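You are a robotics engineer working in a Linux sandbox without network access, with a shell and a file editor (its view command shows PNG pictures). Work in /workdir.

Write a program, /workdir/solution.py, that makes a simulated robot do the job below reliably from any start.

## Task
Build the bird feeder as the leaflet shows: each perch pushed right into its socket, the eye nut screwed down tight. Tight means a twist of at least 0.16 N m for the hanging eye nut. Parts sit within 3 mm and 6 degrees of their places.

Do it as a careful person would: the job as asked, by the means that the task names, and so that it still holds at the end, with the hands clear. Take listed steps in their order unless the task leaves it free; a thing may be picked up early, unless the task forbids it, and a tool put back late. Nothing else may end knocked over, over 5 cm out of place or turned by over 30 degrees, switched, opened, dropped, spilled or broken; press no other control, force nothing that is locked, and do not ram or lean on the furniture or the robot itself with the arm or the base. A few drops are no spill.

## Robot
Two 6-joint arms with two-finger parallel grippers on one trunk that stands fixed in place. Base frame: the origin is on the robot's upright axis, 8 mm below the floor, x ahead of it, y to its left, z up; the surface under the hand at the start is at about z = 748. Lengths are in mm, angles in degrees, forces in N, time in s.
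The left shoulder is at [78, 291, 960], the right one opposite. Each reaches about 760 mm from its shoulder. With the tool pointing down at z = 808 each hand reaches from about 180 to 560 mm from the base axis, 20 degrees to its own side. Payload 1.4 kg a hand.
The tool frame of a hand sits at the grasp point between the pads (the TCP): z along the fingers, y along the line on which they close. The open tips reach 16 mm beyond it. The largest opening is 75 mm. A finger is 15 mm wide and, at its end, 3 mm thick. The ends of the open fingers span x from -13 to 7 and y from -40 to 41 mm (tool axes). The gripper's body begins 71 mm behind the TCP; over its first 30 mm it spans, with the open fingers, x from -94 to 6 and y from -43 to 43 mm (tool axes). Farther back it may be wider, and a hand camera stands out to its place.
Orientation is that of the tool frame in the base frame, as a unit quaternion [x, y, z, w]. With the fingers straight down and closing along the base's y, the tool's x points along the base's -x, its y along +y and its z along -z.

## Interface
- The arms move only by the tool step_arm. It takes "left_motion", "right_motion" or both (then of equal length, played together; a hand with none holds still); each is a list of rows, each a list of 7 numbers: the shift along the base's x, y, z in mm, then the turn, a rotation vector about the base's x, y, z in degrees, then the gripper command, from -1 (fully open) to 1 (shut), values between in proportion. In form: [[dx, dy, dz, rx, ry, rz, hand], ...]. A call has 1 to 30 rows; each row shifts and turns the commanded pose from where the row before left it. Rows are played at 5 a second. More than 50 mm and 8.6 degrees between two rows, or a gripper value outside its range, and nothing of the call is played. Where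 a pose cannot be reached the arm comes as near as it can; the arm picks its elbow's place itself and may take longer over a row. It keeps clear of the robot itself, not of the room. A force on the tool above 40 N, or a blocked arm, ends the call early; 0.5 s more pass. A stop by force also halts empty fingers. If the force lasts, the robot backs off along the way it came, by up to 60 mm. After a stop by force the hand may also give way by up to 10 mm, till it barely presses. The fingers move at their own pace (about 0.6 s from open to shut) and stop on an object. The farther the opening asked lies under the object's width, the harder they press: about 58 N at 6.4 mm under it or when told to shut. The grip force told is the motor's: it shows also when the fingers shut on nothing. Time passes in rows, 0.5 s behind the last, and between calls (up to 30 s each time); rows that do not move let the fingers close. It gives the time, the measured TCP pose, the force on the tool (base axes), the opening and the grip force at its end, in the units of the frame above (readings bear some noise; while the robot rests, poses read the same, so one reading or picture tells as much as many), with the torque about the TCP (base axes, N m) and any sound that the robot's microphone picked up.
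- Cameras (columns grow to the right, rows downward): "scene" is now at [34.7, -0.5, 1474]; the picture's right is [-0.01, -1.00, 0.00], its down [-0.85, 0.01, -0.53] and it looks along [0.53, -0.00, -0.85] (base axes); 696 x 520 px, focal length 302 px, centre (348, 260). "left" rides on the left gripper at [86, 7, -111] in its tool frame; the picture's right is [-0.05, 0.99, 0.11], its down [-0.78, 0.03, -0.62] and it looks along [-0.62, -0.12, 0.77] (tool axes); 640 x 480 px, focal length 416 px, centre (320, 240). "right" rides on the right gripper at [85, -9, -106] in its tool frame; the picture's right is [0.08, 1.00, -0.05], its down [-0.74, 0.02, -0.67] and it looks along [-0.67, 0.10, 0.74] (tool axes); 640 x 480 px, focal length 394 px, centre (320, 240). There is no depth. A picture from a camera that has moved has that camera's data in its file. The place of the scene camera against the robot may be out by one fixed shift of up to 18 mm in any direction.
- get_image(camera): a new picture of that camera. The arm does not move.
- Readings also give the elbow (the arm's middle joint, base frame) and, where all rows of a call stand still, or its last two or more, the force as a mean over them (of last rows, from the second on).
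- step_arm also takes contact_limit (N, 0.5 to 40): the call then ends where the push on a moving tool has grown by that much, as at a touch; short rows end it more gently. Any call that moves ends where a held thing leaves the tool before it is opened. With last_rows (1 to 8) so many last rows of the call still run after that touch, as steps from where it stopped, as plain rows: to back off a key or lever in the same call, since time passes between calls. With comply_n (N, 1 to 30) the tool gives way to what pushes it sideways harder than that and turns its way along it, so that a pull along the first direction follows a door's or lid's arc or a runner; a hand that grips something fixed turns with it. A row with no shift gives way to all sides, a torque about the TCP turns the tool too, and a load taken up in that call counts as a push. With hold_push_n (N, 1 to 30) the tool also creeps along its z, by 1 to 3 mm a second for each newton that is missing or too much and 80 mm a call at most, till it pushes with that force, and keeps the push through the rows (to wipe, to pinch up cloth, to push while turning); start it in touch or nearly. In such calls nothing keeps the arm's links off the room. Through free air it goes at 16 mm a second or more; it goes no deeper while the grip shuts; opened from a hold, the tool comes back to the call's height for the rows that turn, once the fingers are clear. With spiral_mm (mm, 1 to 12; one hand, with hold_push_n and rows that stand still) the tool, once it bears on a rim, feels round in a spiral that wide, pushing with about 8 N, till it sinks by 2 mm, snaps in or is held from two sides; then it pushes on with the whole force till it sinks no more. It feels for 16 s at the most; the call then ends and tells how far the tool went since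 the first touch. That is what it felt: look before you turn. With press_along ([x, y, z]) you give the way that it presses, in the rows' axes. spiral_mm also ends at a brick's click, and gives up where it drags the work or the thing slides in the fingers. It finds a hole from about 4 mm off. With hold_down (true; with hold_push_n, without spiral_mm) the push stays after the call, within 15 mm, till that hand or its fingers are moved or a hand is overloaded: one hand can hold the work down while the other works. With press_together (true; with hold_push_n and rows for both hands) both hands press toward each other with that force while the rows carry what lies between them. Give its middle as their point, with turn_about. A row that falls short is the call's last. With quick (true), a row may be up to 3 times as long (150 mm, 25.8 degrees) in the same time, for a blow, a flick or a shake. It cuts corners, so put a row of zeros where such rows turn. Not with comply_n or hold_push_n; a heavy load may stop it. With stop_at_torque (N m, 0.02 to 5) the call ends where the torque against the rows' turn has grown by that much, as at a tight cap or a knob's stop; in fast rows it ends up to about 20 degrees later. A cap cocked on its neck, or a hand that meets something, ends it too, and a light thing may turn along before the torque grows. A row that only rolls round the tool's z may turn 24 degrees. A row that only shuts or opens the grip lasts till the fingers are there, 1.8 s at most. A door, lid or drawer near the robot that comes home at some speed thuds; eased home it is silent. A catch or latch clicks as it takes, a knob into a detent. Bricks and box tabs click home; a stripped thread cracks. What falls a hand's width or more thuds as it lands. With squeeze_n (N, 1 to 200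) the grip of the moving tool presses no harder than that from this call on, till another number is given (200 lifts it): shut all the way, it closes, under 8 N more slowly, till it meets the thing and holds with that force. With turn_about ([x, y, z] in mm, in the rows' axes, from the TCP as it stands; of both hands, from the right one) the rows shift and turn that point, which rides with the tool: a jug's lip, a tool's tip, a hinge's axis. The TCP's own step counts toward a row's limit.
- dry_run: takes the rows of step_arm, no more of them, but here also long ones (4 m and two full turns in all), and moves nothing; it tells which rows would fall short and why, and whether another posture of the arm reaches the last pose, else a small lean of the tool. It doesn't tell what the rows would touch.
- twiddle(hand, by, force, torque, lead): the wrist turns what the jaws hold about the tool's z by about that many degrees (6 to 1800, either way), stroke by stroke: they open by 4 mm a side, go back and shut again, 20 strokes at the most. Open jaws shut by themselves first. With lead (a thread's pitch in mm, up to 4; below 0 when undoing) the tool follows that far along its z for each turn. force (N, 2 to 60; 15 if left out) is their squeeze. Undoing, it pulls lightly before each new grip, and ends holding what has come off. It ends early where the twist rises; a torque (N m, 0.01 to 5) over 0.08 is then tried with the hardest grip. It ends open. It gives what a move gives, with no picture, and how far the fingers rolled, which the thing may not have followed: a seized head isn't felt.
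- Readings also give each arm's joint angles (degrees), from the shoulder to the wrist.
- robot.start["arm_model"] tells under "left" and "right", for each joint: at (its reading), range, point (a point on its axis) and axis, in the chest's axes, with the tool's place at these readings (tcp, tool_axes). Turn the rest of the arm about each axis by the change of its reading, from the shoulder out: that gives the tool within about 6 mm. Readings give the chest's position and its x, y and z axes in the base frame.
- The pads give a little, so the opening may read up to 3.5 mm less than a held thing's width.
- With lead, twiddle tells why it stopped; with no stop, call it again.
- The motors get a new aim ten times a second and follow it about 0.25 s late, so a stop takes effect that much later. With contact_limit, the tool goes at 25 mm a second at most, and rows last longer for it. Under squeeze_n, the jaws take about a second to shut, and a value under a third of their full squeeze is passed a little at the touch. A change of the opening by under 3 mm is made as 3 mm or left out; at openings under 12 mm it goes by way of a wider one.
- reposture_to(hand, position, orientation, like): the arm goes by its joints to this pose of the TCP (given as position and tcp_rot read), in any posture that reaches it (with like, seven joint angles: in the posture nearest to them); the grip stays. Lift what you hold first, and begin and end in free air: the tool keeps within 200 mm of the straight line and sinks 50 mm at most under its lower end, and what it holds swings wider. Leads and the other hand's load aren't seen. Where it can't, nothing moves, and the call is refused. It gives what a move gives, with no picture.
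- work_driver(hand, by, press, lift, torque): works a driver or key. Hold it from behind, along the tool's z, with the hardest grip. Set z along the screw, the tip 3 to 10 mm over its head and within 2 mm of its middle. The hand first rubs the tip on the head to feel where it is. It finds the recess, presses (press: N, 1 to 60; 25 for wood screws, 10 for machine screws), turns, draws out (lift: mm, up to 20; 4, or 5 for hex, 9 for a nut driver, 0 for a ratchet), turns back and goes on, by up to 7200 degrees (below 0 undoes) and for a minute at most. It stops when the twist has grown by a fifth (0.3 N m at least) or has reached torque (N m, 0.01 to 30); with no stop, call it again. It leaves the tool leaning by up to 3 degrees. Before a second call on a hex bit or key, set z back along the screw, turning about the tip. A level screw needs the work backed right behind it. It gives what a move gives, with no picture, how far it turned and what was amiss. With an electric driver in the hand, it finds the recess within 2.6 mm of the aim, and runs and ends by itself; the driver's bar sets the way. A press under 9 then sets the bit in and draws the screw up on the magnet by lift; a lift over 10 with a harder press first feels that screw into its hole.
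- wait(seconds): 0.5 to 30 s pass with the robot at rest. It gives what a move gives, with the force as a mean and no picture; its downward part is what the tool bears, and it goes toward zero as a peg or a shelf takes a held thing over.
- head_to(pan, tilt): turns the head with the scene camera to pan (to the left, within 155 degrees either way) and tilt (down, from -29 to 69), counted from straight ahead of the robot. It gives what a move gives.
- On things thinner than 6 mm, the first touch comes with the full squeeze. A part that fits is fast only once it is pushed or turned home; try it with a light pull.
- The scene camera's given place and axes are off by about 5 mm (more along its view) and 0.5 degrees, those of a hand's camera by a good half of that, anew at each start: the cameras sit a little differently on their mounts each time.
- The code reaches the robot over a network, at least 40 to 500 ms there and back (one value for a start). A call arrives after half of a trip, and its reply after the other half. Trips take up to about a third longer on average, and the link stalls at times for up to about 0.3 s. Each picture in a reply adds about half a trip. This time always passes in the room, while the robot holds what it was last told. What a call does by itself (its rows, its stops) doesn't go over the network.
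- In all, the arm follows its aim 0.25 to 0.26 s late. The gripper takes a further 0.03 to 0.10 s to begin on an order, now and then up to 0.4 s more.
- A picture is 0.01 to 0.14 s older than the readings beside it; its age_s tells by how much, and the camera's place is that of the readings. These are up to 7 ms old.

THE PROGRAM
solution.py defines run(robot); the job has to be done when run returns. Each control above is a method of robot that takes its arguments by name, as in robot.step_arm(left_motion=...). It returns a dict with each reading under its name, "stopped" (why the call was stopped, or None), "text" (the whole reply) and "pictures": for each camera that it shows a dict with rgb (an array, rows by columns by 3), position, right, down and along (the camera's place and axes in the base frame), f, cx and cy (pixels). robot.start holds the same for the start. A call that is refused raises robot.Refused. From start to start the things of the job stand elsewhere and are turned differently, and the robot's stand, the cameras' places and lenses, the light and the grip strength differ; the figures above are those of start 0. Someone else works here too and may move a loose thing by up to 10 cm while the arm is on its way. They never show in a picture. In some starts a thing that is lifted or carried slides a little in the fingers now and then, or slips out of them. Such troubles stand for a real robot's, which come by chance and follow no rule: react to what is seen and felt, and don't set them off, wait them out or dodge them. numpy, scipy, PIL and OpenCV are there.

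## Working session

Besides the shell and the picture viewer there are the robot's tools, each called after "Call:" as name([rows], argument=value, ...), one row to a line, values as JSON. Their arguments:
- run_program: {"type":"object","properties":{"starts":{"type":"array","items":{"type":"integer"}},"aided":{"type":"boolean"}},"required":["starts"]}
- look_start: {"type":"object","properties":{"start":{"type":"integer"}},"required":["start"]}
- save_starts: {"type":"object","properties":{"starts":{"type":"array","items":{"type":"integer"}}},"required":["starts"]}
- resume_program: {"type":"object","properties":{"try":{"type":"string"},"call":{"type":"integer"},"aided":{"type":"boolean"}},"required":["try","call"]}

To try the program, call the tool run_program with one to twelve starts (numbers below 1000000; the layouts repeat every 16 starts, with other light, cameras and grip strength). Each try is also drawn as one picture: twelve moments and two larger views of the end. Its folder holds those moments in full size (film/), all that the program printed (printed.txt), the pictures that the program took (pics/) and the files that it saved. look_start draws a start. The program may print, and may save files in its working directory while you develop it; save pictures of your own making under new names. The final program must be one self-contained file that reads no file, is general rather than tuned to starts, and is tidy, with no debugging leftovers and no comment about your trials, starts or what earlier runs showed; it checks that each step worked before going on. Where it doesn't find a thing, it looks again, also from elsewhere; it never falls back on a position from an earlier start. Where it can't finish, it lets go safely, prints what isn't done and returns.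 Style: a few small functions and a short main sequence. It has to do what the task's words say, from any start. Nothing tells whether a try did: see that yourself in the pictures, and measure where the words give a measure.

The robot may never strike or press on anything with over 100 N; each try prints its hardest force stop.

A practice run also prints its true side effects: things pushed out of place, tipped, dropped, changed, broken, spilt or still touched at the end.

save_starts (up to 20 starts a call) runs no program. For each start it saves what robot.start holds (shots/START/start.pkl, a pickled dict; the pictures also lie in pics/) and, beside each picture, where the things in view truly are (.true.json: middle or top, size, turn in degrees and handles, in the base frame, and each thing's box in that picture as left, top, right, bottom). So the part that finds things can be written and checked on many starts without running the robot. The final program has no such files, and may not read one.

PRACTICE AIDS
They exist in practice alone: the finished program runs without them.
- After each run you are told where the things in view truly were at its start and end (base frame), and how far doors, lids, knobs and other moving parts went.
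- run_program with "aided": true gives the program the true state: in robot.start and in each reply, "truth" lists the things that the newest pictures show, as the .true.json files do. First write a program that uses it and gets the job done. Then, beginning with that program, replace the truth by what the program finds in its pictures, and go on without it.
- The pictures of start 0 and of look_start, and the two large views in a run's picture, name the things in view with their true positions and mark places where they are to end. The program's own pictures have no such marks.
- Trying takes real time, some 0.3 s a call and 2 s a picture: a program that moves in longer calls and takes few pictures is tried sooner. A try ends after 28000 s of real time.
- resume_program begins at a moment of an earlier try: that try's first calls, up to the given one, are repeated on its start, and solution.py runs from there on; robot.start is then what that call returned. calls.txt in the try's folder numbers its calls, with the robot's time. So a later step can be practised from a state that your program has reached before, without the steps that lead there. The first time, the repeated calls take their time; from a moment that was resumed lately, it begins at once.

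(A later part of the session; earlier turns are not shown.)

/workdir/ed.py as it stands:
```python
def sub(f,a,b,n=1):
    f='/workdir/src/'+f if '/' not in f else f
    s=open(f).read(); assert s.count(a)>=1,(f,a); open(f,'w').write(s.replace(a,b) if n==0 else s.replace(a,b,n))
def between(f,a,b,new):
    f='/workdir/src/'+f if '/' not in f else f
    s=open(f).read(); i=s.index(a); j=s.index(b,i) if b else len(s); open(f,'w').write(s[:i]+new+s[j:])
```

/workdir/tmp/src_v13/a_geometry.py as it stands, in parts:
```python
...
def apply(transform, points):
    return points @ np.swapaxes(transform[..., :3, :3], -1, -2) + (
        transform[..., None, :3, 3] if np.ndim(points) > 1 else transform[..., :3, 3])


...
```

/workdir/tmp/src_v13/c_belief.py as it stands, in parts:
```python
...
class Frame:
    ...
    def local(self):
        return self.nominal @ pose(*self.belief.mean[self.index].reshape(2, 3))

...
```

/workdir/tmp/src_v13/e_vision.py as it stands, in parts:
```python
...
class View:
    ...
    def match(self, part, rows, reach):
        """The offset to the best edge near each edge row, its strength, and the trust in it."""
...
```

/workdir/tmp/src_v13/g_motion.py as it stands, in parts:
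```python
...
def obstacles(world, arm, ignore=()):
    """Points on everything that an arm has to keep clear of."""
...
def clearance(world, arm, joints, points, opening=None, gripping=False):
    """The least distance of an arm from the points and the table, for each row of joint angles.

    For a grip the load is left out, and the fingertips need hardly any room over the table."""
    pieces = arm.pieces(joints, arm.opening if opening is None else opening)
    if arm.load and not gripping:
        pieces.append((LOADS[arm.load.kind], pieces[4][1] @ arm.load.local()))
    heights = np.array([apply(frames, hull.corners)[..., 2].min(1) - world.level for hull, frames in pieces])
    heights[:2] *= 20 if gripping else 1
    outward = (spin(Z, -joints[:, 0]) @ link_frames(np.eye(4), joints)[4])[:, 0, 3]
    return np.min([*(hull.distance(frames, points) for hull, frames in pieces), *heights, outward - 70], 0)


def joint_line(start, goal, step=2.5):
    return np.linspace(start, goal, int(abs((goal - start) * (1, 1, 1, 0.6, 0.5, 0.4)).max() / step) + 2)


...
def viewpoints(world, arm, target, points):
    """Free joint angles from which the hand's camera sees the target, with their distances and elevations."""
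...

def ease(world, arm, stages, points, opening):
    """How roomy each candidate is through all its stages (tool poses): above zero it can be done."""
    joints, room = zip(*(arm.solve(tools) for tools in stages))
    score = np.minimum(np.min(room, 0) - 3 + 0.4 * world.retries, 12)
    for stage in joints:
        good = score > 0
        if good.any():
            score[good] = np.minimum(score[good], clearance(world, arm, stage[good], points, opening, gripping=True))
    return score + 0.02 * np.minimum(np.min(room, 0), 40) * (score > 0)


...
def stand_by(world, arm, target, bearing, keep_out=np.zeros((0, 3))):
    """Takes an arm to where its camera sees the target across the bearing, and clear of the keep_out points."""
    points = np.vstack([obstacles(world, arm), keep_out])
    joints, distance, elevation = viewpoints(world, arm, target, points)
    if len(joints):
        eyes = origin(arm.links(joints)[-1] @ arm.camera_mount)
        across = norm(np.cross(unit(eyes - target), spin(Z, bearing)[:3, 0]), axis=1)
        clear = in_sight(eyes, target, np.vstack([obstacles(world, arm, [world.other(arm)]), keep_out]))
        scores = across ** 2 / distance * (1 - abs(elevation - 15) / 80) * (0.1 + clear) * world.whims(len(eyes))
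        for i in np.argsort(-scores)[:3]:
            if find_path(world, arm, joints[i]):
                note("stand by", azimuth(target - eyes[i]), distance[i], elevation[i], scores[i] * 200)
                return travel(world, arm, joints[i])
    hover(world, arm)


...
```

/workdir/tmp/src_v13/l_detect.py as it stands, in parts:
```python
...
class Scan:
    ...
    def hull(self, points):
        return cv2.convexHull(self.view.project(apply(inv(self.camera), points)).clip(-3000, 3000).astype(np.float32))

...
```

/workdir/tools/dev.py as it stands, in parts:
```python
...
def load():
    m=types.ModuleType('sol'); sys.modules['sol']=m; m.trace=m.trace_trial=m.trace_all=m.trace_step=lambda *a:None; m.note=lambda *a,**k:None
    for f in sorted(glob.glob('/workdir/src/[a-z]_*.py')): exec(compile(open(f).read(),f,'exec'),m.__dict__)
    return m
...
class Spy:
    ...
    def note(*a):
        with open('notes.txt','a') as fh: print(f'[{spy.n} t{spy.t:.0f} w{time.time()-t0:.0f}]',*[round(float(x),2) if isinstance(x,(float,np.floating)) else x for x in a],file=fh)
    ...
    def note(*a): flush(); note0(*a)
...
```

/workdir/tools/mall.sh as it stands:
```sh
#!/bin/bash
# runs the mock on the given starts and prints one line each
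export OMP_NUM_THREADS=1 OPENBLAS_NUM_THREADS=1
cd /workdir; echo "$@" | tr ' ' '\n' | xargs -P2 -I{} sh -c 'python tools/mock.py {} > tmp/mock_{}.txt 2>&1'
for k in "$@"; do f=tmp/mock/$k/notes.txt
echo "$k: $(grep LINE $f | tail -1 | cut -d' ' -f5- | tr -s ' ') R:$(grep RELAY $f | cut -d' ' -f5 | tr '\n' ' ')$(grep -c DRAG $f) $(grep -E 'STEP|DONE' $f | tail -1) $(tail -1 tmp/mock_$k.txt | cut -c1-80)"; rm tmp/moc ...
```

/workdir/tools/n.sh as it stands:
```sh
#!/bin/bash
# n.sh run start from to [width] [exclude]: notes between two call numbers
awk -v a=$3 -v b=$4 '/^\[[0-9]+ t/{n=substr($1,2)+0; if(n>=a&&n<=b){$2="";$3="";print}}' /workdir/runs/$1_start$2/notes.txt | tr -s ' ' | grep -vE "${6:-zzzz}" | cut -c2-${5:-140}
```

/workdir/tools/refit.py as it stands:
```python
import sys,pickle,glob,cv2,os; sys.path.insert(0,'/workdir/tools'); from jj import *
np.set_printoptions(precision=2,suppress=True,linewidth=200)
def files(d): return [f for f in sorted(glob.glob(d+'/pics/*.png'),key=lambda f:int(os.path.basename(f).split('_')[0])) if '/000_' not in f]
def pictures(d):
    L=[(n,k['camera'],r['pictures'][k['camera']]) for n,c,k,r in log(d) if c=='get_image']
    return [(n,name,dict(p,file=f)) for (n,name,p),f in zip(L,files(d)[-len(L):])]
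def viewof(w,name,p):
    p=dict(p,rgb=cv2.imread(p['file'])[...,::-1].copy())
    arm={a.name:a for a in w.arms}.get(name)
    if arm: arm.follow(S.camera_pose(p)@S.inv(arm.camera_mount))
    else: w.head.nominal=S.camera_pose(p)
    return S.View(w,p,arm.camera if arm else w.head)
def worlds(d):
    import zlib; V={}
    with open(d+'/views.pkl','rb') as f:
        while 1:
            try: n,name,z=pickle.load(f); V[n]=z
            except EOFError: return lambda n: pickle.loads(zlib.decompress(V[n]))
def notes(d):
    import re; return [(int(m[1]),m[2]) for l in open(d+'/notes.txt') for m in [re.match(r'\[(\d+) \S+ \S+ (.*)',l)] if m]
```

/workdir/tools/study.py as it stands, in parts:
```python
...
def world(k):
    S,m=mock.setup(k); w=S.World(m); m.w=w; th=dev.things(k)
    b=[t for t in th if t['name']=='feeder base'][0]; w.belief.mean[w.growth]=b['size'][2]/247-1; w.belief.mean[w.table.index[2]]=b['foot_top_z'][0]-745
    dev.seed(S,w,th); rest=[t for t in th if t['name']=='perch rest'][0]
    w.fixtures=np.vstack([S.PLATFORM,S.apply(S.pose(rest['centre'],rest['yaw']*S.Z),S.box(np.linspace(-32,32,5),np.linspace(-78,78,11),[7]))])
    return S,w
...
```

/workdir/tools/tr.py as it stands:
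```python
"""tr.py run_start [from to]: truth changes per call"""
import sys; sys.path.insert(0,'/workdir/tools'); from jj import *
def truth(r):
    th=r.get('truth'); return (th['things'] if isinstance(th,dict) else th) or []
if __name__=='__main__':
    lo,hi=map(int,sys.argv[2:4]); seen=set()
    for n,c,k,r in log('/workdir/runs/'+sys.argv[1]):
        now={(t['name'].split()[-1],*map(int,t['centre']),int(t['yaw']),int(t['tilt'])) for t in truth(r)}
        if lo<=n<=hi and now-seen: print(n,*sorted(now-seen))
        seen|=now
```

View /workdir/tmp/m.png

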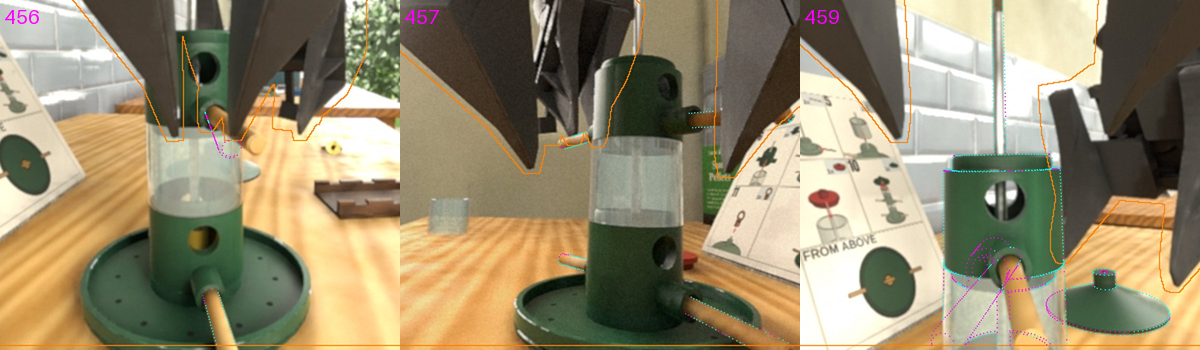

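```bash
cd /workdir && cat src/d_arm.py; grep -n "clearance(\|stand_by(\|viewpoints(\|\.grip\b" src/*.py
```

```text
# ---------------------------------------------------------------- the arms

JOINT_AXES = np.array([Z, Y, Y, Y, X, Z])
JOINT_SHIFTS = np.array([(0, 0, 0), (20, 0, 0), (0, 0, 264), (-60, 0, 245), (0, 0, 74), (0, 0, 0)])
JOINT_LIMITS = np.array([(-140, -85, 18, -88, -88, -118), (140, 118, 170, 88, 88, 118)])
WRIST_TO_TCP = pose((44, 0, 166.4))
MASSES = [(1, (0, 0, 132), 1.3), (2, (-30, 0, 122), 1.0), (3, (0, 0, 37), 0.4), (5, (4, 0, 66), 1.0)]
BACKLASH = np.array([0.12, 0, 0, 0, 0.06, 0.02])
JOINT_PLAY = (0.06, 0.05, 0.06, 0.1, 0.1, 0.1)
STIFFNESS = np.array([80, 80, 80, 10, 10, 10]) * RAD * 1000
WIDE_OPEN, TCP_ERROR = 75, 6


def link_frames(shoulder, joints):
    """The frames of the six links and of the tool."""
    frames = [shoulder]
    for i in range(6):
        frames.append(frames[-1] @ pose(JOINT_SHIFTS[i], np.multiply.outer(joints[..., i], JOINT_AXES[i])))
    return frames[1:] + [frames[-1] @ WRIST_TO_TCP]


def joint_angles(shoulder, tools):
    """Joint angles for tool poses, and by how many mm each pose lies inside the arm's reach."""
    wrist = inv(shoulder) @ tools @ inv(WRIST_TO_TCP)
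    pan = azimuth(origin(wrist))
    planar = spin(Z, -pan) @ wrist
    pitch, roll = azimuth(planar[..., [2, 0], 2]), azimuth(planar[..., 1, [1, 0]])
    yaw = -np.arcsin(planar[..., 1, 2].clip(-1, 1)) / RAD
    out = planar[..., 0, 3] - 20 - 74 * np.sin(pitch * RAD)
    up = planar[..., 2, 3] - 74 * np.cos(pitch * RAD)
    upper, fore, span = 264, np.hypot(60, 245), np.hypot(out, up)
    bend = np.arccos(np.clip((span ** 2 - upper ** 2 - fore ** 2) / (2 * upper * fore), -1, 1))
    lift = (np.arctan2(out, up) - np.arctan2(fore * np.sin(bend), upper + fore * np.cos(bend))) / RAD
    elbow = (bend + np.arctan2(60, 245)) / RAD
    return np.stack([pan, lift, elbow, wrap(pitch - lift - elbow), yaw, roll], -1), upper + fore - span


def gravity_torques(joints):
    frames = link_frames(np.eye(4), joints)
    torques = np.zeros(np.shape(joints))
    for link, centre, mass in MASSES:
        for i in range(1, min(link, 4) + 1):
            lever = apply(frames[link], np.array(centre)) - origin(frames[i])
            torques[..., i] += (np.cross(lever, -0.0098 * mass * Z) * (frames[i][..., :3, :3] @ JOINT_AXES[i])).sum(-1)
    return torques


def levers(frames, point):
    """How fast each joint moves the point, in mm a radian."""
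    return np.stack([np.cross(frame[..., :3, :3] @ axis, point - origin(frame))
                     for frame, axis in zip(frames, JOINT_AXES)], -2)


def yielding(joints, force):
    """By how much the joints' commands must lead for the tool to exert this force."""
    frames = link_frames(np.eye(4), joints)
    return (levers(frames, origin(frames[-1])) * force[..., None, :]).sum(-1) / STIFFNESS


class Lag(Belief):
    """Learns how far the soft joints stay behind their commands, from weight and from friction."""
    LOCAL = np.array([0.03, 0.1, 0.1, 0.2, 0.1, 0.06])
    SCATTER = np.array([0.3, 0.4, 0.6, 0.7, 0.5, 0.5])

    def __init__(self):
        super().__init__(25)
        self.local = self.add(self.LOCAL)
        self.add([0, 0.04, 0.03, 0.2, 0.2, 0] + [0.06] * 6 + [0, 0.015, 0, 0, 0, 0])
        self.mean[12:24] = [0.22, 0.2, 0.2, 0.35, 0.35, 0.3] + [0, 0.06, 0.04, 0, 0, 0]
        self.weight = self.add([0])

    def carry(self, weight):
        self.fade(self.weight, [0.2 * weight], 0)
        self.mean[self.weight] = weight

    def slopes(self, joints, sides):
        torques = gravity_torques(joints)
        terms = np.broadcast_arrays(1, torques, sides, sides * abs(torques))
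        return np.concatenate([term[..., None] * np.eye(6) for term in terms] + [yielding(joints, Z)[..., None]], -1)

    def predict(self, joints, sides):
        """The lag at these angles for joints that slide upward (side 1) or downward (-1)."""
        return self.slopes(joints, sides) @ self.mean

    def learn(self, joints, sides, lag, noise):
        self.observe(self.slopes(joints, sides), (lag - self.predict(joints, sides)).clip(-1, 1), noise * self.SCATTER)


def camera_pose(picture):
    axes = Rotation.from_matrix(np.transpose([picture[key] for key in ("right", "down", "along")]))
    return pose(picture["position"], axes.as_rotvec() / RAD)


class Arm:
    """One arm: what it reads, what it was told, and where its links truly are."""
    kind = "hand"

    def __init__(self, belief, name, start):
        self.belief, self.name, self.load, self.posture = belief, name, None, None
        self.mount = pose((60, 300 if name == "left" else -300, 960))
        self.shoulder = Frame(belief, None, self.mount, (25, 25, 25, 0.5, 0.9, 0.3))
        self.offsets = belief.add((0.5, 0.7, 0.7, 2.5, 2.5, 2.5))
        self.sag = belief.add((0, 0.03, 0.03, 0.25, 0.3, 0))
        belief.mean[self.sag] = (0, 0.05, 0.03, 0.3, 0.5, 0)
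        self.play = belief.add(JOINT_PLAY)
        self.aim, self.aimless = self.reading(start), False
        self.joints, self.slack, self.lag = joint_angles(self.mount, self.aim)[0], np.zeros(6), Lag()
        self.command, self.force, self.grip, self.opening = self.joints, np.zeros(3), WIDE_OPEN, WIDE_OPEN
        self.camera_mount = inv(self.aim) @ camera_pose(start["pictures"][name])
        self.camera = Frame(belief, self, self.pose() @ self.camera_mount, (2.5, 2.5, 3.5, 0.3, 0.3, 0.3))
        belief.tighten((inv(adjoint(self.pose())) @ self.jacobian())[:3], np.eye(3) / TCP_ERROR ** 2)

    def reading(self, reply):
        return quaternion_pose(reply[self.name + "_position"], reply[self.name + "_tcp_rot"])

    def follow(self, tool):
        """Takes in a new reading of the tool's pose."""
        joints = joint_angles(self.mount, tool)[0]
        slack = np.clip(self.slack - (joints - self.joints), -BACKLASH, BACKLASH)
        self.belief.cov[self.play, self.play] += np.square(0.6 * (slack - self.slack))
        self.belief.fade(self.play, JOINT_PLAY, np.exp(-norm(joints - self.joints) / 25))
        self.lag.fade(self.lag.local, Lag.LOCAL, np.exp(-norm(joints - self.joints) / 150))
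        self.joints, self.slack = joints, slack

    def errors(self, joints):
        mean = self.belief.mean
        return mean[self.offsets] + mean[self.sag] * gravity_torques(joints) + mean[self.play] + self.slack

    def links(self, joints):
        return link_frames(self.shoulder.pose(), joints + self.errors(joints))

    def pose(self):
        return self.links(self.joints)[-1]

    shape = pose

    def jacobian(self):
        result = self.shoulder.jacobian()
        twists = np.array([adjoint(link)[:, 3:] @ axis for link, axis in zip(self.links(self.joints), JOINT_AXES)]).T
        result[:, self.offsets] = result[:, self.play] = twists
        result[:, self.sag] = twists * gravity_torques(self.joints)
        return result

    def solve(self, tools):
        """The readings at which the tool truly has these poses, and the room to the arm's limits."""
        (joints, reach), (bare, bare_reach) = (joint_angles(shoulder, tools) for shoulder in (self.shoulder.pose(), self.mount))
        joints = joints - self.errors(joints - self.errors(joints))
        rooms = [np.minimum(angles - JOINT_LIMITS[0], JOINT_LIMITS[1] - angles).min(-1) for angles in (joints, bare)]
        return joints, np.min([rooms[0], reach, rooms[1] + 2, bare_reach], 0)

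    def twist(self, reply):
        """The torque on the tool about the upright. The robot reckons it with the joints as read, not as they are."""
        read, true = (np.c_[levers(links, origin(links[-1])) / 1000, [link[:3, :3] @ axis for link, axis in zip(links, JOINT_AXES)]]
                      for links in (link_frames(self.mount, self.joints), self.links(self.joints)))
        return np.linalg.solve(true, read @ np.r_[reply[self.name + "_contact_force"], reply[self.name + "_torque"]])[5]

    def pieces(self, joints, opening):
        """The convex pieces of arm and hand with their frames; the four finger pieces come first."""
        links = self.links(joints)
        tool = links[-1]
        jaws = [tool @ np.diag([1, side, 1, 1]) @ slide(Y, opening / 2) for side in (1, -1)]
        return ([(hull, jaw) for hull in FINGER for jaw in jaws] + [(hull, tool) for hull in PALM + [BOOM]]
                + [(LENS, tool @ self.camera_mount), (WRIST, links[3]), (FOREARM, links[2]), (UPPER_ARM, links[1])])


src/d_arm.py:108:        self.command, self.force, self.grip, self.opening = self.joints, np.zeros(3), WIDE_OPEN, WIDE_OPEN
src/g_motion.py:12:def clearance(world, arm, joints, points, opening=None, gripping=False):
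src/g_motion.py:32:    tight = np.minimum(clearance(world, arm, ends, points) - 3, margin)
src/g_motion.py:37:        return (clearance(world, arm, line, points) >= needed).all()
src/g_motion.py:48:        via = vias[clearance(world, arm, vias, points).argmax()]
src/g_motion.py:66:        rows.append(np.r_[step[:3].round(1), step[3:].round(2), 1 - 2 * arm.grip / WIDE_OPEN].tolist())
src/g_motion.py:146:    arm.grip = opening
src/g_motion.py:186:    if not path and polite and world.other(arm).grip:
src/g_motion.py:206:    if world.other(arm).grip:
src/g_motion.py:255:def viewpoints(world, arm, target, points):
src/g_motion.py:263:        keep[keep] = clearance(world, arm, joints[keep], points, WIDE_OPEN) > 25
src/g_motion.py:280:            score[good] = np.minimum(score[good], clearance(world, arm, stage[good], points, opening, gripping=True))
src/g_motion.py:291:def stand_by(world, arm, target, bearing, keep_out=np.zeros((0, 3))):
src/g_motion.py:294:    joints, distance, elevation = viewpoints(world, arm, target, points)
src/h_handling.py:178:    arm.grip, loose = HOLDS[part.kind].opening, part in world.loose()
src/i_stack.py:26:    stand_by(world, world.other(arm), target, azimuth(target - origin(tools[-1] @ arm.camera_mount)), keep_out)
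src/i_stack.py:100:            stand_by(world, arm, part.point(0, 0, 15), 0)
src/j_perch.py:169:        stand_by(world, arm, origin(perch.pose()), azimuth(perch.pose()[:3, 0]))
src/j_perch.py:231:        stand_by(world, arm, origin(world.stack[3].pose()), bearing)
src/k_nut.py:88:    arm.grip, twists = EYE_OPENING, []
src/z_main.py:31:        if not arm.load and not arm.grip:
src/z_main.py:61:    if not all(arm.grip for arm in world.arms):
```

```bash
cd /workdir && cat src/i_stack.py src/k_nut.py src/m_survey.py
```

```text
# ---------------------------------------------------------------- the stack on the rod

# The height of each part's foot in the stack; for the nut, where its thread begins.
SEATS = (0, 3.9, 4.7, 55.9, 99.3, 150.5, 192.8, 199.3, 239)
# From which height over the foot the narrow bores are reckoned, and how deep the wide parts reach into each other.
BORES, SPIGOT = {"cone": 0, "lid": 0, "roof": 19.9, "nut": -1.2}, 6.5
ON_ROD = np.array([0.5, 0.5, 3, 2, 2, 3])


def on_rod(world, height):
    return pose(origin(world.stack[0].pose()) + height * world.scale * Z, world.line * Z)


def rod_stages(world, kind):
    """The next part's poses on its way from over the rod down to where it is let go."""
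    heights = np.linspace(ROD_TOP + 28 - BORES.get(kind, 0), SEATS[len(world.stack)] + 4 * (kind == "nut"), 4)
    return [on_rod(world, height) for height in heights]


def attend(world, arm, target, tools):
    """Goes to the first of the tool poses and lets the other arm watch the target from the side."""
    body = body_cloud(arm, tools)
    keep_out = np.vstack([body, body - 20 * unit(origin(arm.mount) * Y)])
    make_way(world, world.other(arm), keep_out)
    travel(world, arm, arm.solve(tools[0])[0])
    stand_by(world, world.other(arm), target, azimuth(target - origin(tools[-1] @ arm.camera_mount)), keep_out)


def check_room(world, arm, place, points, tolerance):
    """Makes sure that the hand can still take its load to this place."""
    if ease(world, arm, [carrying(arm, place)[None]], points, arm.opening) < -tolerance - 1.5 * world.retries:
        raise Trouble(f"the {arm.load.kind} has slid too far in the fingers")


def station(world, arm, height, turn):
    """The load's pose at a height on the rod, provided that it can still go all the way down."""
    check_room(world, arm, rod_stages(world, arm.load.kind)[-1] @ turn, scenery(world, arm.load), 1)
    return on_rod(world, height) @ turn


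def sink(world, arm, tool):
    """Takes the load down the rod bit by bit, as long as the hand follows."""
    drop = origin(arm.pose())[2] - origin(tool)[2]
    for goal in raised(tool, np.linspace(drop, 0, int(abs(drop) / 35) + 2)[1:]):
        glide(world, arm, goal, 15)
        note("sink", origin(goal) - origin(arm.pose()))
        if norm(origin(goal) - origin(arm.pose())) > 12 and settle(world, arm, goal, tries=1) > 9:
            raise Trouble(f"the {arm.load.kind} is caught on the rod")


def thread(world, part):
    """Fetches a part, takes it over the rod and sets it on the stack."""
    kind, seat, stages, points = part.kind, SEATS[len(world.stack)], rod_stages(world, part.kind), scenery(world, part)
    arm, grip = fetch(world, part, {arm: wanted_grips(world, arm, kind, stages, points) for arm in world.arms})
    turn = best_turn(world, arm, stages, grip, points)
    focus = origin(on_rod(world, ROD_TOP - 10 if kind in BORES else seat + 15))
    attend(world, arm, focus, placing_poses(rod_stages(world, kind), turn @ inv(part.local())))
    watch(world, arm)
    if kind not in BORES:
        aside = slide(unit(arm.pose()[:3, 2] * (1, 1, 0)), -6)
        glide(world, arm, aside @ arm.pose())
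        sink(world, arm, aside @ carrying(arm, station(world, arm, seat + 32, turn)))
        watch(world, arm)
    meeting = ROD_TOP - BORES[kind] if kind in BORES else seat + SPIGOT
    enter(world, arm, lambda: station(world, arm, meeting, turn), BORES.get(kind, 0) * Z, -Z, 6 * (meeting > seat + 20))
    if kind != "nut":
        if kind in BORES:
            sink(world, arm, carrying(arm, station(world, arm, seat + 10, turn)))
        glide(world, arm, carrying(arm, station(world, arm, seat - 2, turn)), 3)
        bear(world, {arm: -2 * Z}, 3)
        note("seat", difference(part.pose(), on_rod(world, seat) @ turn))
    release(world, arm, on_rod(world, seat) @ turn, world.stack[0], ON_ROD)
    world.stack[0].scatter(1)


def accept(world, part):
    """Looks whether a part on the rod is on its seat, and if so counts it to the stack."""
    seat, views = SEATS[len(world.stack)], [world.view(eye) for eye in world.arms]
    seek_stack(world, views)
    if not seek(views, [part], lambda doubt: part.loosen(doubt * ON_ROD), (0, 3, 8)):
        world.lose(part)
        raise Trouble(f"the {part.kind} is not on the rod")
    local = inv(on_rod(world, seat)) @ part.pose()
    excess, lean, yaw = local[2, 3] - 4 * (part.kind == "nut"), np.arccos(min(local[2, 2], 1)) / RAD, azimuth(local[:3, 0])
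    note("PLACED", part.kind, origin(local), lean, yaw)
    if excess > 2 + 0.4 * world.retries or lean > 4 + world.retries or part.kind == "ring" and abs(wrap(yaw, 180)) > 7:
        return False
    part.put(world.stack[0], raised(on_rod(world, seat), local[2, 3]) @ spin(Z, yaw), (0.6, 0.6, 0.5, 0.2, 0.2, 2))
    world.stack.append(part)
    return True


def stack(world, kind):
    """Adds the next part to the stack. One that was left on the rod in a mishap is looked at first."""
    base = world.stack[0]
    begun = [part for part in world.parts if part.parent is base and part not in world.stack]
    part = min(begun or world.loose(kind), key=lambda part: norm(origin(part.pose()) - origin(base.pose())))
    if begun:
        for arm in world.arms:
            stand_by(world, arm, part.point(0, 0, 15), 0)
        if accept(world, part):
            return
    thread(world, part)
    if not accept(world, part):
        raise Trouble(f"the {kind} is not on its seat")

# ---------------------------------------------------------------- the eye nut

ROOF_TOP, EYE_OPENING, STROKE, NUT_PRESS, TIGHT = 35.4, 50, 102, 17, 0.16


def on_eye(foot, heading):
    """Tool poses that have the eye of a nut with this foot between the jaws."""
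    return pose(foot) @ crossing(heading, 76, 30, 15)


def plan_strokes(world, foot):
    """Score, arm and first heading for the easiest clockwise stroke."""
    headings, plans = np.arange(-180, 180, 6), []
    for arm in world.arms:
        stages = placing_poses([np.eye(4)], on_eye(foot, headings))
        scores = ease(world, arm, stages, scenery(world, *world.stack[len(SEATS) - 1:]), EYE_OPENING)
        scores = np.min([np.roll(scores, shift) for shift in range(STROKE // 6 + 1)], 0)
        plans.append((scores.max(), arm, headings[scores.argmax()]))
    note("STROKES", np.array([plan[::2] for plan in plans]).ravel())
    return max(plans, key=lambda plan: plan[0])


def is_tight(twists):
    """Whether the last readings exceed the twist asked for beyond doubt; the early ones show the joints' friction."""
    excess = np.sort(twists[-8:]) - np.clip(np.median(twists[:max(len(twists) - 8, 4)]), 0.05, 0.14)
    return excess.sum() > 8 * TIGHT or excess[-3:].sum() > 3 * (TIGHT + 0.13)


def firm_stroke(world, arm, start, end, twists):
    """Turns in short steps and reads the twist after each. The push keeps the base from turning along.

    It ends as soon as the jaws slip on the eye's rim, and tells whether they have left the eye behind."""
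    set_jaws(world, arm, 0, squeeze_n=200)
    width, foot = arm.opening, origin(world.stack[-1].pose())
    bear(world, {arm: -NUT_PRESS * Z})
    for heading in np.linspace(start, end, int((start - end) / 7) + 2)[1:]:
        reply = glide(world, arm, on_eye(foot, heading))
        width = max(width, arm.opening)
        note("twist", heading, arm.twist(reply), arm.opening, reply[arm.name + "_torque"][2], np.array(reply[arm.name + "_contact_force"]))
        if 15 < arm.opening < width - 0.75:
            return start - heading > 15 and max(twists[-3:]) > TIGHT + 0.1
        twists.append(arm.twist(reply))
        if is_tight(twists):
            break
    return False


def stroke(world, arm, first, twists):
    """Turns the eye by one stroke, gripping its faces or else its rim; with twists, firmly.

    The jaws come at the rim a little late, so that it can only slip forward. They shut gently, since an eye
    that stands askew between them would whirl the feeder round."""
    nut, left_behind = world.stack[-1], False
    behind = (first - azimuth(nut.pose()[:3, 0])) % 180
    start = first - (behind if behind < 94 else max(behind - STROKE, 0))
    settle(world, arm, on_eye(origin(nut.pose()), start))
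    with suppress(Slip):
        set_jaws(world, arm, 0, squeeze_n=20 if twists is None else 7)
        note("STROKE", behind, arm.opening)
        if arm.opening > 3 and twists is None:
            bear(world, {arm: -1.5 * Z}, 1)
            glide(world, arm, on_eye(origin(nut.pose()), first - STROKE))
            bear(world, {arm: 0}, 1)
        elif 3 < arm.opening < 12 or arm.opening > 28 * world.scale:
            left_behind = firm_stroke(world, arm, start, first - STROKE, twists)
            bear(world, {arm: 0})
    skew = np.arccos(np.clip((arm.opening / world.scale - 6) / 24, 0, 0.98)) / RAD
    yaw = azimuth(arm.pose()[:3, 2]) - 90 + (skew if left_behind else -skew)
    nut.put(world.stack[0], pose(nut.point(0, 0, -0.25), yaw * Z), (0.3, 0.3, 0.5, 0.2, 0.2, 3 if arm.opening > 3 else 30))
    set_jaws(world, arm, EYE_OPENING)


def nut_gap(world):
    """Measures how far the nut stands over the roof."""
    base, roof, nut = world.stack[0], *world.stack[-2:]
    if not seek([world.view(eye) for eye in world.arms], [roof, nut], base.scatter, (1, 8)):
        raise Trouble("the nut is not where it was")
    note("gap", nut.point(0, 0, 0)[2] - roof.point(0, 0, ROOF_TOP)[2])
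    return nut.point(0, 0, 0)[2] - roof.point(0, 0, ROOF_TOP)[2]


def screw_down(world):
    """Runs the nut down in light strokes and tightens it in firm ones."""
    foot = origin(world.stack[-1].pose())
    score, arm, first = plan_strokes(world, foot)
    if score <= 0:
        raise Trouble("the nut is out of reach")
    arm.grip, twists = EYE_OPENING, []
    tools = on_eye(foot, first - STROKE * np.array([0.3, 0, 1, 0.5]))
    attend(world, arm, foot, [*backed(tools, 70), *tools])
    for _ in range(20):
        if nut_gap(world) < 1.3:
            break
        stroke(world, arm, first, None)
    for _ in range(9):
        stroke(world, arm, first, twists)
        if nut_gap(world) < 1.6 and twists and is_tight(twists):
            with suppress(Trouble):
                glide(world, arm, backed(arm.pose(), 70))
            return
    raise Trouble("the nut does not get tight")

# ---------------------------------------------------------------- looking round

LOOKOUTS = [(-28, 370), (-35, 220), (5, 370), (10, 220), (35, 220)]
NEAR_LOOKOUTS = [(0, 160, 10), (-55, 220, 10)]


def scan(world, arm, standard):
    """Checks the known parts in a new picture and searches it for the missing ones."""
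    view = world.view(arm)
    if world.stack:
        seek_stack(world, [view], (0, 12, 50))
    for perch in world.loose("perch"):
        perch.loosen((8, 0, 0.3, 0, 0.3, 0))
    shares = fit_all(view, world.parts)
    patches = Scan(view)
    for part in world.loose():
        presence = patches.presence(part)
        if presence is not None and shares[part] is not None and (presence < 0.15 or shares[part] < 0.6 - 0.1 * (presence > 0.5)):
            note("LOST", part.kind, presence, shares[part], origin(part.pose()))
            world.lose(part)
    for part in sorted(world.missing, key=lambda part: KIT.index(part.kind)):
        detect(view, part, standard)


def survey(world, thorough):
    """Looks with the head, then with the hands from above: everywhere, or until nothing is missing."""
    for standard in (1.85, 1.65, 1.45):
        for arm in world.arms:
            hover(world, arm)
        for pan in (0, 28, -28):
            world.call("head_to", pan=pan, tilt=56)
            scan(world, None, standard)
        for arm in world.arms:
            for lookout in LOOKOUTS + NEAR_LOOKOUTS:
                if thorough and lookout in LOOKOUTS or world.missing:
                    hover(world, arm, *lookout)
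                    scan(world, arm, standard)
            hover(world, arm)
        if not world.missing:
            return
        thorough = False
    raise Trouble(f"a {world.missing[0].kind} is nowhere to be seen")


def map_room(world):
    """Takes the space among the parts as free table, and fences off what lies beyond it and the perches' rest."""
    centres = np.array([origin(part.pose())[:2] for part in world.parts], np.float32)
    world.area = ConvexHull(centres).equations
    frame = pose(world.level * Z, wrap(azimuth(world.grain) + 90, 180) * Z)
    spread = apply(inv(frame), scenery(world)[:-len(world.fixtures)])
    (near, right, _), (far, left, _) = spread.min(0) - (0, 250, 0), spread.max(0) + (60, 250, 0)
    heights = np.arange(0, 241, 40)
    fence = np.vstack([box([far], np.arange(right, left, 30), heights), box(np.arange(near, far, 30), (right, left), heights)])
    perches = np.array([perch.pose() for perch in world.loose("perch")])
    yaws = azimuth(perches[:, :3, 0])
    rest = pose(np.r_[origin(perches).mean(0)[:2], world.level], (yaws[0] + np.median(wrap(yaws - yaws[0], 180))) * Z)
    world.rest = rest @ slide(X, np.median(origin(inv(rest) @ perches)[:, 0]))
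    world.fixtures = np.vstack([PLATFORM, apply(frame, fence), apply(world.rest, REST)])
    world.stack = world.loose("base")
    note("ROOM", azimuth(frame[:3, 0]), world.scale, world.level)
```

```bash
cd /workdir && export OMP_NUM_THREADS=1 PYTHONPATH=$PYTHONPATH:/workdir:/workdir/tools; cat > tmp/e.py <<'E'
from ed import *
between('g_motion.py','def clearance(','    outward = ','''def clearance(world, arm, joints, points, opening=None):
    """The least distance of an arm from the points and the table, for each row of joint angles.

    Given the opening for a grip, the load is left out, and the fingertips need hardly any room over the table."""
    pieces = arm.pieces(joints, arm.opening if opening is None else opening)
    if opening is None and arm.load:
        pieces.append((LOADS[arm.load.kind], pieces[4][1] @ arm.load.local()))
    if opening is None and arm.grip and abs(arm.grip - arm.opening) > 5:
        pieces += arm.pieces(joints, arm.grip)[:4]
    heights = np.array([apply(frames, hull.corners)[..., 2].min(1) - world.level for hull, frames in pieces])
    heights[:2] *= 1 if opening is None else 20
''')
sub('g_motion.py','points, opening, gripping=True)','points, opening)')
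sub('g_motion.py','clearance(world, arm, joints[keep], points, WIDE_OPEN) > 25','clearance(world, arm, joints[keep], points) > 25')
sub('g_motion.py','''    points = np.vstack([obstacles(world, arm), keep_out])
    joints, distance''','''    arm.grip, points = WIDE_OPEN, np.vstack([obstacles(world, arm), keep_out])
    joints, distance''')
E
python tmp/e.py; sed -n 10,28p src/g_motion.py; grep -n "gripping" src/*.py tools/*.py | head
```

```text
def clearance(world, arm, joints, points, opening=None):
    """The least distance of an arm from the points and the table, for each row of joint angles.

    Given the opening for a grip, the load is left out, and the fingertips need hardly any room over the table."""
    pieces = arm.pieces(joints, arm.opening if opening is None else opening)
    if opening is None and arm.load:
        pieces.append((LOADS[arm.load.kind], pieces[4][1] @ arm.load.local()))
    if opening is None and arm.grip and abs(arm.grip - arm.opening) > 5:
        pieces += arm.pieces(joints, arm.grip)[:4]
    heights = np.array([apply(frames, hull.corners)[..., 2].min(1) - world.level for hull, frames in pieces])
    heights[:2] *= 1 if opening is None else 20
    outward = (spin(Z, -joints[:, 0]) @ link_frames(np.eye(4), joints)[4])[:, 0, 3]
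    return np.min([*(hull.distance(frames, points) for hull, frames in pieces), *heights, outward - 70], 0)


def joint_line(start, goal, step=2.5):
    return np.linspace(start, goal, int(abs((goal - start) * (1, 1, 1, 0.6, 0.5, 0.4)).max() / step) + 2)
src/k_nut.py:49:    """Turns the eye by one stroke, gripping its faces or else its rim; with twists, firmly.
```

```bash
cd /workdir && export OMP_NUM_THREADS=1 PYTHONPATH=$PYTHONPATH:/workdir:/workdir/tools; cat > tmp/e.py <<'E'
from ed import *
sub('g_motion.py','''    joints, distance, elevation = viewpoints(world, arm, target, points)
''','''    note("widen", arm.opening, clearance(world, arm, arm.joints[None], obstacles(world, arm)))
    joints, distance, elevation = viewpoints(world, arm, target, points)
''')
E
python tmp/e.py; tools/mall.sh 0 1 2 3 4 5 6 7
```

```text
0: 80 [0 0 0 0 0 0 1 0 5 3 4 0 0 2 0 0 0 0] R:nut 0 [586 t1104 w21] DONE 
1: 100 [0 0 0 1 0 0 0 4 7 6 7 7 4 2 0 0 0 0] R:nut 0 [592 t1144 w22] DONE 
2: 80 [0 0 1 0 0 0 0 2 3 0 0 0 0 2 0 0 0 0] R:nut 0 [586 t1106 w17] DONE 
3: 100 [0 0 0 0 0 0 0 4 4 4 5 5 2 0 0 0 0 0] R:nut 0 [595 t1107 w18] DONE 
4: 140 [0 0 0 0 0 0 0 0 0 0 1 0 0 0 3 2 0 0] R:nut 0 [570 t1035 w22] DONE 
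5: 100 [1 0 0 0 0 1 2 3 2 1 4 4 0 0 0 0 2 0] R:nut 0 [596 t1114 w20] DONE 
6: 100 [1 0 1 0 0 0 0 5 5 6 7 6 5 2 0 0 0 0] R:nut 0 [585 t1107 w20] DONE 
7: 70 [0 0 0 0 0 0 3 5 0 0 1 0 0 0 0 0 0 0] R:nut 0 [589 t1102 w18] DONE 
```

```bash
cd /workdir && tools/mall.sh 8 9 10 11 12 13 14 15; grep TROUBLE tmp/mock/{?,1?}/notes.txt | cut -c1-200; grep -h widen tmp/mock/{?,1?}/notes.txt | awk '$5<70' | tr -d '[]' | sort -k6 -n | head -12
```

```text
8: 80 [0 0 0 0 0 1 4 5 6 5 1 3 0 0 2 0 1 0] R:tube nut 0 [608 t1139 w21] DONE 
9: 90 [0 0 0 0 0 0 2 2 4 5 0 0 0 0 0 0 0 0] R:ring ring tube 0 [610 t1155 w20] DONE 
10: 80 [0 0 0 0 0 0 0 0 3 2 1 0 2 2 0 0 0 0] R:nut 0 [591 t1129 w19] DONE 
11: 110 [0 0 0 0 0 0 0 2 0 0 3 4 1 0 0 0 0 0] R:0 [571 t1064 w13] DONE 
12: 60 [1 0 0 0 0 2 3 2 1 0 1 0 0 0 0 0 0 1] R:0 [581 t1113 w20] DONE 
13: 100 [0 0 0 0 0 0 3 5 5 5 5 5 3 0 0 0 0 0] R:0 [566 t1056 w20] DONE 
14: 110 [0 0 0 0 0 0 0 0 0 3 0 4 2 2 0 0 0 0] R:nut 0 [584 t1100 w17] DONE 
15: 120 [0 0 1 0 1 0 0 0 0 2 0 2 2 0 0 0 0 0] R:nut 1 [595 t1111 w17] DONE 
279 t517 w10 widen 19 6.33
245 t462 w9 widen 19 8.85
107 t197 w6 widen 19 9.66
114 t230 w6 widen 19 15.55
124 t229 w6 widen 19 17.72
163 t310 w7 widen 19 18.91
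151 t291 w6 widen 19 23.86
151 t289 w7 widen 19 24.79
243 t451 w10 widen 19 28.5
284 t538 w10 widen 19 30.86
109 t199 w6 widen 19 32.32
112 t223 w5 widen 19 33.56
```

```bash
cd /workdir && export OMP_NUM_THREADS=1 PYTHONPATH=$PYTHONPATH:/workdir:/workdir/tools; python - <<'E'
from ed import *
sub('g_motion.py','''    note("widen", arm.opening, clearance(world, arm, arm.joints[None], obstacles(world, arm)))
''','')
E
cat > tools/touch.py <<'E'
"""touch.py RUN: things that moved in calls in which both hands were open"""
import sys,glob,os; sys.path.insert(0,'/workdir/tools'); from jj import *; from tr import truth
import re
for d in sorted(glob.glob('/workdir/runs/%s_*'%sys.argv[1])):
    if not os.path.exists(d+'/notes.txt'): continue
    N=[(int(m[1]),m[2]) for l in open(d+'/notes.txt') for m in [re.match(r'\[(\d+) \S+ \S+ (.*)',l)] if m]
    last={}; shut={'left':False,'right':False}
    for n,c,k,r in log(d):
        was=any(shut.values())
        for h in shut:
            if c=='step_arm' and k.get(h+'_motion'): shut[h]=k[h+'_motion'][-1][6]>0.99
        T=truth(r) if isinstance(r,dict) else []
        cur={}
        for t in T: cur.setdefault(t['name'],[]).append(np.r_[t['centre'],t['yaw'],t['tilt']])
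        if not was and not any(shut.values()):
            for name,L in cur.items():
                if name in last and len(last[name])==len(L):
                    for v in L:
                        u=min(last[name],key=lambda u:np.linalg.norm(u[:3]-v[:3]))
                        dp=np.linalg.norm(u[:3]-v[:3]); dy=abs((u[3]-v[3]+90)%180-90)
                        if 1.5<dp<40 or dp<40 and dy>2.5 and 'ring' in name:
                            step=[s for m,s in N if m<n and s.startswith('STEP')][-1]; prev=[s for m,s in N if m<n and 'look' not in s][-1]
                            print(os.path.basename(d),n,c,name.split()[-1],'%.1f mm %.0f deg'%(dp,dy),'|',step[5:],'|',prev[:40])
        if T: last=cur
E
for r in 045 047 048; do python tools/touch.py $r; done 2>&1 | cut -c1-150 | head -80
```

```text
045_start121 279 step_arm tube 29.0 mm 0 deg | lower tube | seek tube [0.5  0.51] WIDE
045_start136 71 get_image ring 7.1 mm 0 deg | lower ring | FETCH ring 7.05 right 73.36 61.0
045_start136 225 step_arm tube 4.2 mm 0 deg | lower tube | RELAY tube 17.77 left [550.    60.   746
045_start140 422 step_arm perch 2.8 mm 0 deg | fourth perch | settle [-0.52  0.08  2.99 -0.41 -0.09  0
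045_start143 140 step_arm perch 2.0 mm 1 deg | first perch | settle [-0.23  1.62  0.45  0.03 -0.23  0
045_start143 447 get_image lid 4.5 mm 0 deg | lid | FETCH lid 11.18 left 0.01 52.0
045_start143 448 step_arm lid 6.7 mm 0 deg | lid | found lid 2.21 [299.86 628.74 745.89]
047_start144 117 step_arm perch 2.2 mm 1 deg | first perch | settle [-0.32  0.2   1.07 -0.19 -0.18 -0
047_start144 117 step_arm perch 2.2 mm 0 deg | first perch | settle [-0.32  0.2   1.07 -0.19 -0.18 -0
047_start144 117 step_arm rest 2.2 mm 0 deg | first perch | settle [-0.32  0.2   1.07 -0.19 -0.18 -0
047_start146 156 step_arm perch 3.2 mm 6 deg | first perch | settle [-1.2   3.05  0.5   0.11 -0.11  0
047_start146 158 step_arm perch 3.0 mm 1 deg | first perch | seek perch [0.83] 
047_start146 207 step_arm ring 1.0 mm 25 deg | first perch | relaxed [-2.34 -1.26 -2.78]
047_start146 207 step_arm perch 29.5 mm 23 deg | first perch | relaxed [-2.34 -1.26 -2.78]
047_start146 256 step_arm perch 3.2 mm 0 deg | first perch | FETCH perch 4.81 right 98.52 32.0
047_start146 314 step_arm ring 1.0 mm 7 deg | first perch | relaxed [-0.29 -4.69 -6.36]
047_start146 314 step_arm perch 8.6 mm 5 deg | first perch | relaxed [-0.29 -4.69 -6.36]
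047_start146 343 step_arm perch 3.0 mm 4 deg | first perch | settle [ 0.36 -0.03  0.2  -0.03 -0.05 -0
047_start151 339 step_arm perch 2.2 mm 1 deg | fourth perch | FETCH perch 6.01 left -88.45 42.27
047_start151 343 step_arm perch 3.2 mm 0 deg | fourth perch | settle [-0.15  3.1  -0.61  0.53  0.21  0
047_start152 214 step_arm tube 4.2 mm 0 deg | lower tube | RELAY tube 20.87 left [590.    50.   752
047_start152 216 step_arm tube 2.2 mm 1 deg | lower tube | seek tube [0.7  0.68] 
047_start152 269 step_arm tube 2.8 mm 2 deg | lower tube | RELAY tube 10.9 left [580.   150.   750.
047_start152 271 step_arm tube 2.2 mm 0 deg | lower tube | seek tube [0.74] 
047_start152 273 step_arm tube 3.0 mm 1 deg | lower tube | settle [ 1.65  1.13  3.77 -0.05 -0.47  0
047_start152 435 step_arm perch 5.4 mm 3 deg | fourth perch | FETCH perch 5.21 left -89.53 42.27
047_start152 435 step_arm rest 3.2 mm 0 deg | fourth perch | FETCH perch 5.21 left -89.53 42.27
047_start152 438 step_arm perch 25.0 mm 3 deg | fourth perch | seek perch [0.5  0.78] WIDE
047_start152 438 step_arm rest 25.2 mm 3 deg | fourth perch | seek perch [0.5  0.78] WIDE
047_start152 444 step_arm perch 6.1 mm 0 deg | fourth perch | grip perch 0.0 [0.18 0.79 0.25 0.2  0.14
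047_start152 444 step_arm rest 3.2 mm 0 deg | fourth perch | grip perch 0.0 [0.18 0.79 0.25 0.2  0.14
047_start152 462 step_arm rest 2.0 mm 0 deg | fourth perch | settle [-1.39  0.21 -1.05  0.14  0.04 -0
048_start152 223 step_arm tube 5.7 mm 1 deg | lower tube | RELAY tube 18.64 left [560.   100.   747
048_start152 379 step_arm perch 4.5 mm 4 deg | fourth perch | FETCH perch 7.3 left -88.87 42.27
048_start152 379 step_arm rest 2.2 mm 1 deg | fourth perch | FETCH perch 7.3 left -88.87 42.27
048_start152 381 step_arm perch 2.2 mm 0 deg | fourth perch | settle [-3.98 -1.87  1.47  0.31  0.28 -0
048_start152 383 step_arm perch 25.0 mm 3 deg | fourth perch | seek perch [0.5  0.76] WIDE
048_start152 383 step_arm rest 25.0 mm 3 deg | fourth perch | seek perch [0.5  0.76] WIDE
048_start152 384 step_arm perch 2.2 mm 0 deg | fourth perch | settle [-2.95 -1.29 -2.03  0.37  0.24 -0
048_start152 384 step_arm rest 2.2 mm 0 deg | fourth perch | settle [-2.95 -1.29 -2.03  0.37  0.24 -0
048_start152 409 step_arm perch 2.2 mm 0 deg | fourth perch | settle [-1.94  0.15 -0.74  0.32  0.28 -0
048_start152 409 step_arm rest 2.0 mm 0 deg | fourth perch | settle [-1.94  0.15 -0.74  0.32  0.28 -0
048_start155 250 step_arm perch 2.2 mm 2 deg | second perch | relaxed [ 2.09 -2.1   0.6 ]
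048_start155 250 step_arm perch 2.2 mm 4 deg | second perch | relaxed [ 2.09 -2.1   0.6 ]
048_start155 315 step_arm base 3.0 mm 0 deg | lower tube | seat [-0.09  0.92  0.56  0.03  0.3  -0.2
048_start155 315 step_arm ring 2.0 mm 0 deg | lower tube | seat [-0.09  0.92  0.56  0.03  0.3  -0.2
048_start155 315 step_arm perch 2.0 mm 0 deg | lower tube | seat [-0.09  0.92  0.56  0.03  0.3  -0.2
048_start155 315 step_arm tube 1.7 mm 0 deg | lower tube | seat [-0.09  0.92  0.56  0.03  0.3  -0.2
048_start155 454 step_arm perch 3.2 mm 5 deg | lining up the perches | stand by -80.0 240 20 0.77
048_start155 454 step_arm perch 2.2 mm 1 deg | lining up the perches | stand by -80.0 240 20 0.77
048_start155 458 step_arm ring 1.4 mm 10 deg | lining up the perches | TRUE UP -3.7
048_start155 458 step_arm perch 12.6 mm 10 deg | lining up the perches | TRUE UP -3.7
048_start155 458 step_arm perch 9.4 mm 8 deg | lining up the perches | TRUE UP -3.7
048_start156 349 step_arm perch 2.0 mm 0 deg | fourth perch | settle [-0.54 -0.23 -0.87 -0.06 -0.03 -0
048_start156 350 step_arm perch 2.0 mm 0 deg | fourth perch | settle [ 0.06  1.96 -2.98  0.39  0.28  0
048_start160 420 step_arm perch 4.0 mm 4 deg | upper tube | FETCH tube 15.36 left 0.01 46.0
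048_start160 420 step_arm perch 2.0 mm 3 deg | upper tube | FETCH tube 15.36 left 0.01 46.0
048_start165 179 step_arm perch 4.0 mm 1 deg | second perch | settle [ 0.68  1.6  -1.12  0.49  0.18  0
048_start165 179 step_arm perch 3.2 mm 2 deg | second perch | settle [ 0.68  1.6  -1.12  0.49  0.18  0
048_start165 179 step_arm rest 2.2 mm 1 deg | second perch | settle [ 0.68  1.6  -1.12  0.49  0.18  0
```

```bash
cd /workdir && export OMP_NUM_THREADS=1 PYTHONPATH=$PYTHONPATH:/workdir:/workdir/tools; tools/n.sh 048 152 372 388 170; python tools/tr.py 048_start152 376 386 | cut -c1-200; cat > tmp/q.py <<'E'
from refit import *
for d,n0,n1,k in (('runs/048_start152',378,380,0),('runs/048_start160',419,421,0)):
    W=worlds(d); w=W(n0); w2=W(n1)
    a=w.arms[k]; 
    print(a.joints, w2.arms[k].joints, a.opening, a.grip, w2.arms[k].opening)
    line=S.joint_line(a.joints,w2.arms[k].joints)
    print(S.clearance(w,a,line,S.obstacles(w,a)))
    pts=S.obstacles(w,a)
    print('end pieces',[float(h.distance(f,pts)[0].round(1)) for h,f in a.pieces(line[-1:],w2.arms[k].opening)])
    for n,c,kk,r in log(d):
        if n==n0+1: print(np.array(kk['left_motion']))
E
python tmp/q.py
```

```text
373 stand by 20.0 190 20 0.84
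375 look375 right base:.89/4 ring:.62/1 tube:.93/2 ring:.90/5
375 seek base [0.84]
375 look375 right perch:.96/0
375 PERCHED -0.54 79.93 0.85
375 CHECKPOINT third_perch call 375
375 STEP fourth perch
375 PERCH 3 12.75 left
375 FETCH perch 7.3 left -88.87 42.27
379 look378 left roof:.97/11 lid:.88/1 perch:.92/0 nut:.90/8
379 settle [-5.37 -2.13 -2.21 0.32 0.4 -0.43]
380 settle [-3.98 -1.87 1.47 0.31 0.28 -0.32]
381 settle [-1.57 -2.01 -0.27 -0.04 -0.04 -0.2 ]
382 look382 left perch:.46/33! perch:.46/33! perch:.91/7
382 seek perch [0.5 0.76] WIDE
383 settle [-2.95 -1.29 -2.03 0.37 0.24 -0.3 ]
384 settle [-2.97 -0.98 -0.69 0.28 0.18 -0.28]
385 settle [-2.01 -2.27 -0.77 0.01 -0.05 -0.31]
386 grip perch 0.0 [-2.14 -1.38 -1.85 0.21 0.1 -0.27]
379 ('perch', 389, -240, 765, -104, 68) ('rest', 374, -237, 756, -104, 0)
380 ('perch', 389, -239, 765, -104, 92) ('rest', 373, -237, 756, -104, 0)
381 ('perch', 387, -238, 765, -104, 113) ('rest', 372, -236, 756, -104, 0)
383 ('perch', 362, -238, 765, -101, 112) ('rest', 347, -235, 756, -101, 0)
384 ('perch', 361, -236, 765, -101, 67) ('rest', 345, -234, 756, -101, 0)
385 ('perch', 360, -236, 765, -101, 67) ('rest', 345, -233, 756, -101, 0)Traceback (most recent call last):
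  File "/workdir/tmp/q.py", line 3, in <module>
    W=worlds(d); w=W(n0); w2=W(n1)
                             ~^^^^
  File "/workdir/tools/refit.py", line 18, in <lambda>
    except EOFError: return lambda n: pickle.loads(zlib.decompress(V[n]))
                                                                   ~^^^
KeyError: 380
```

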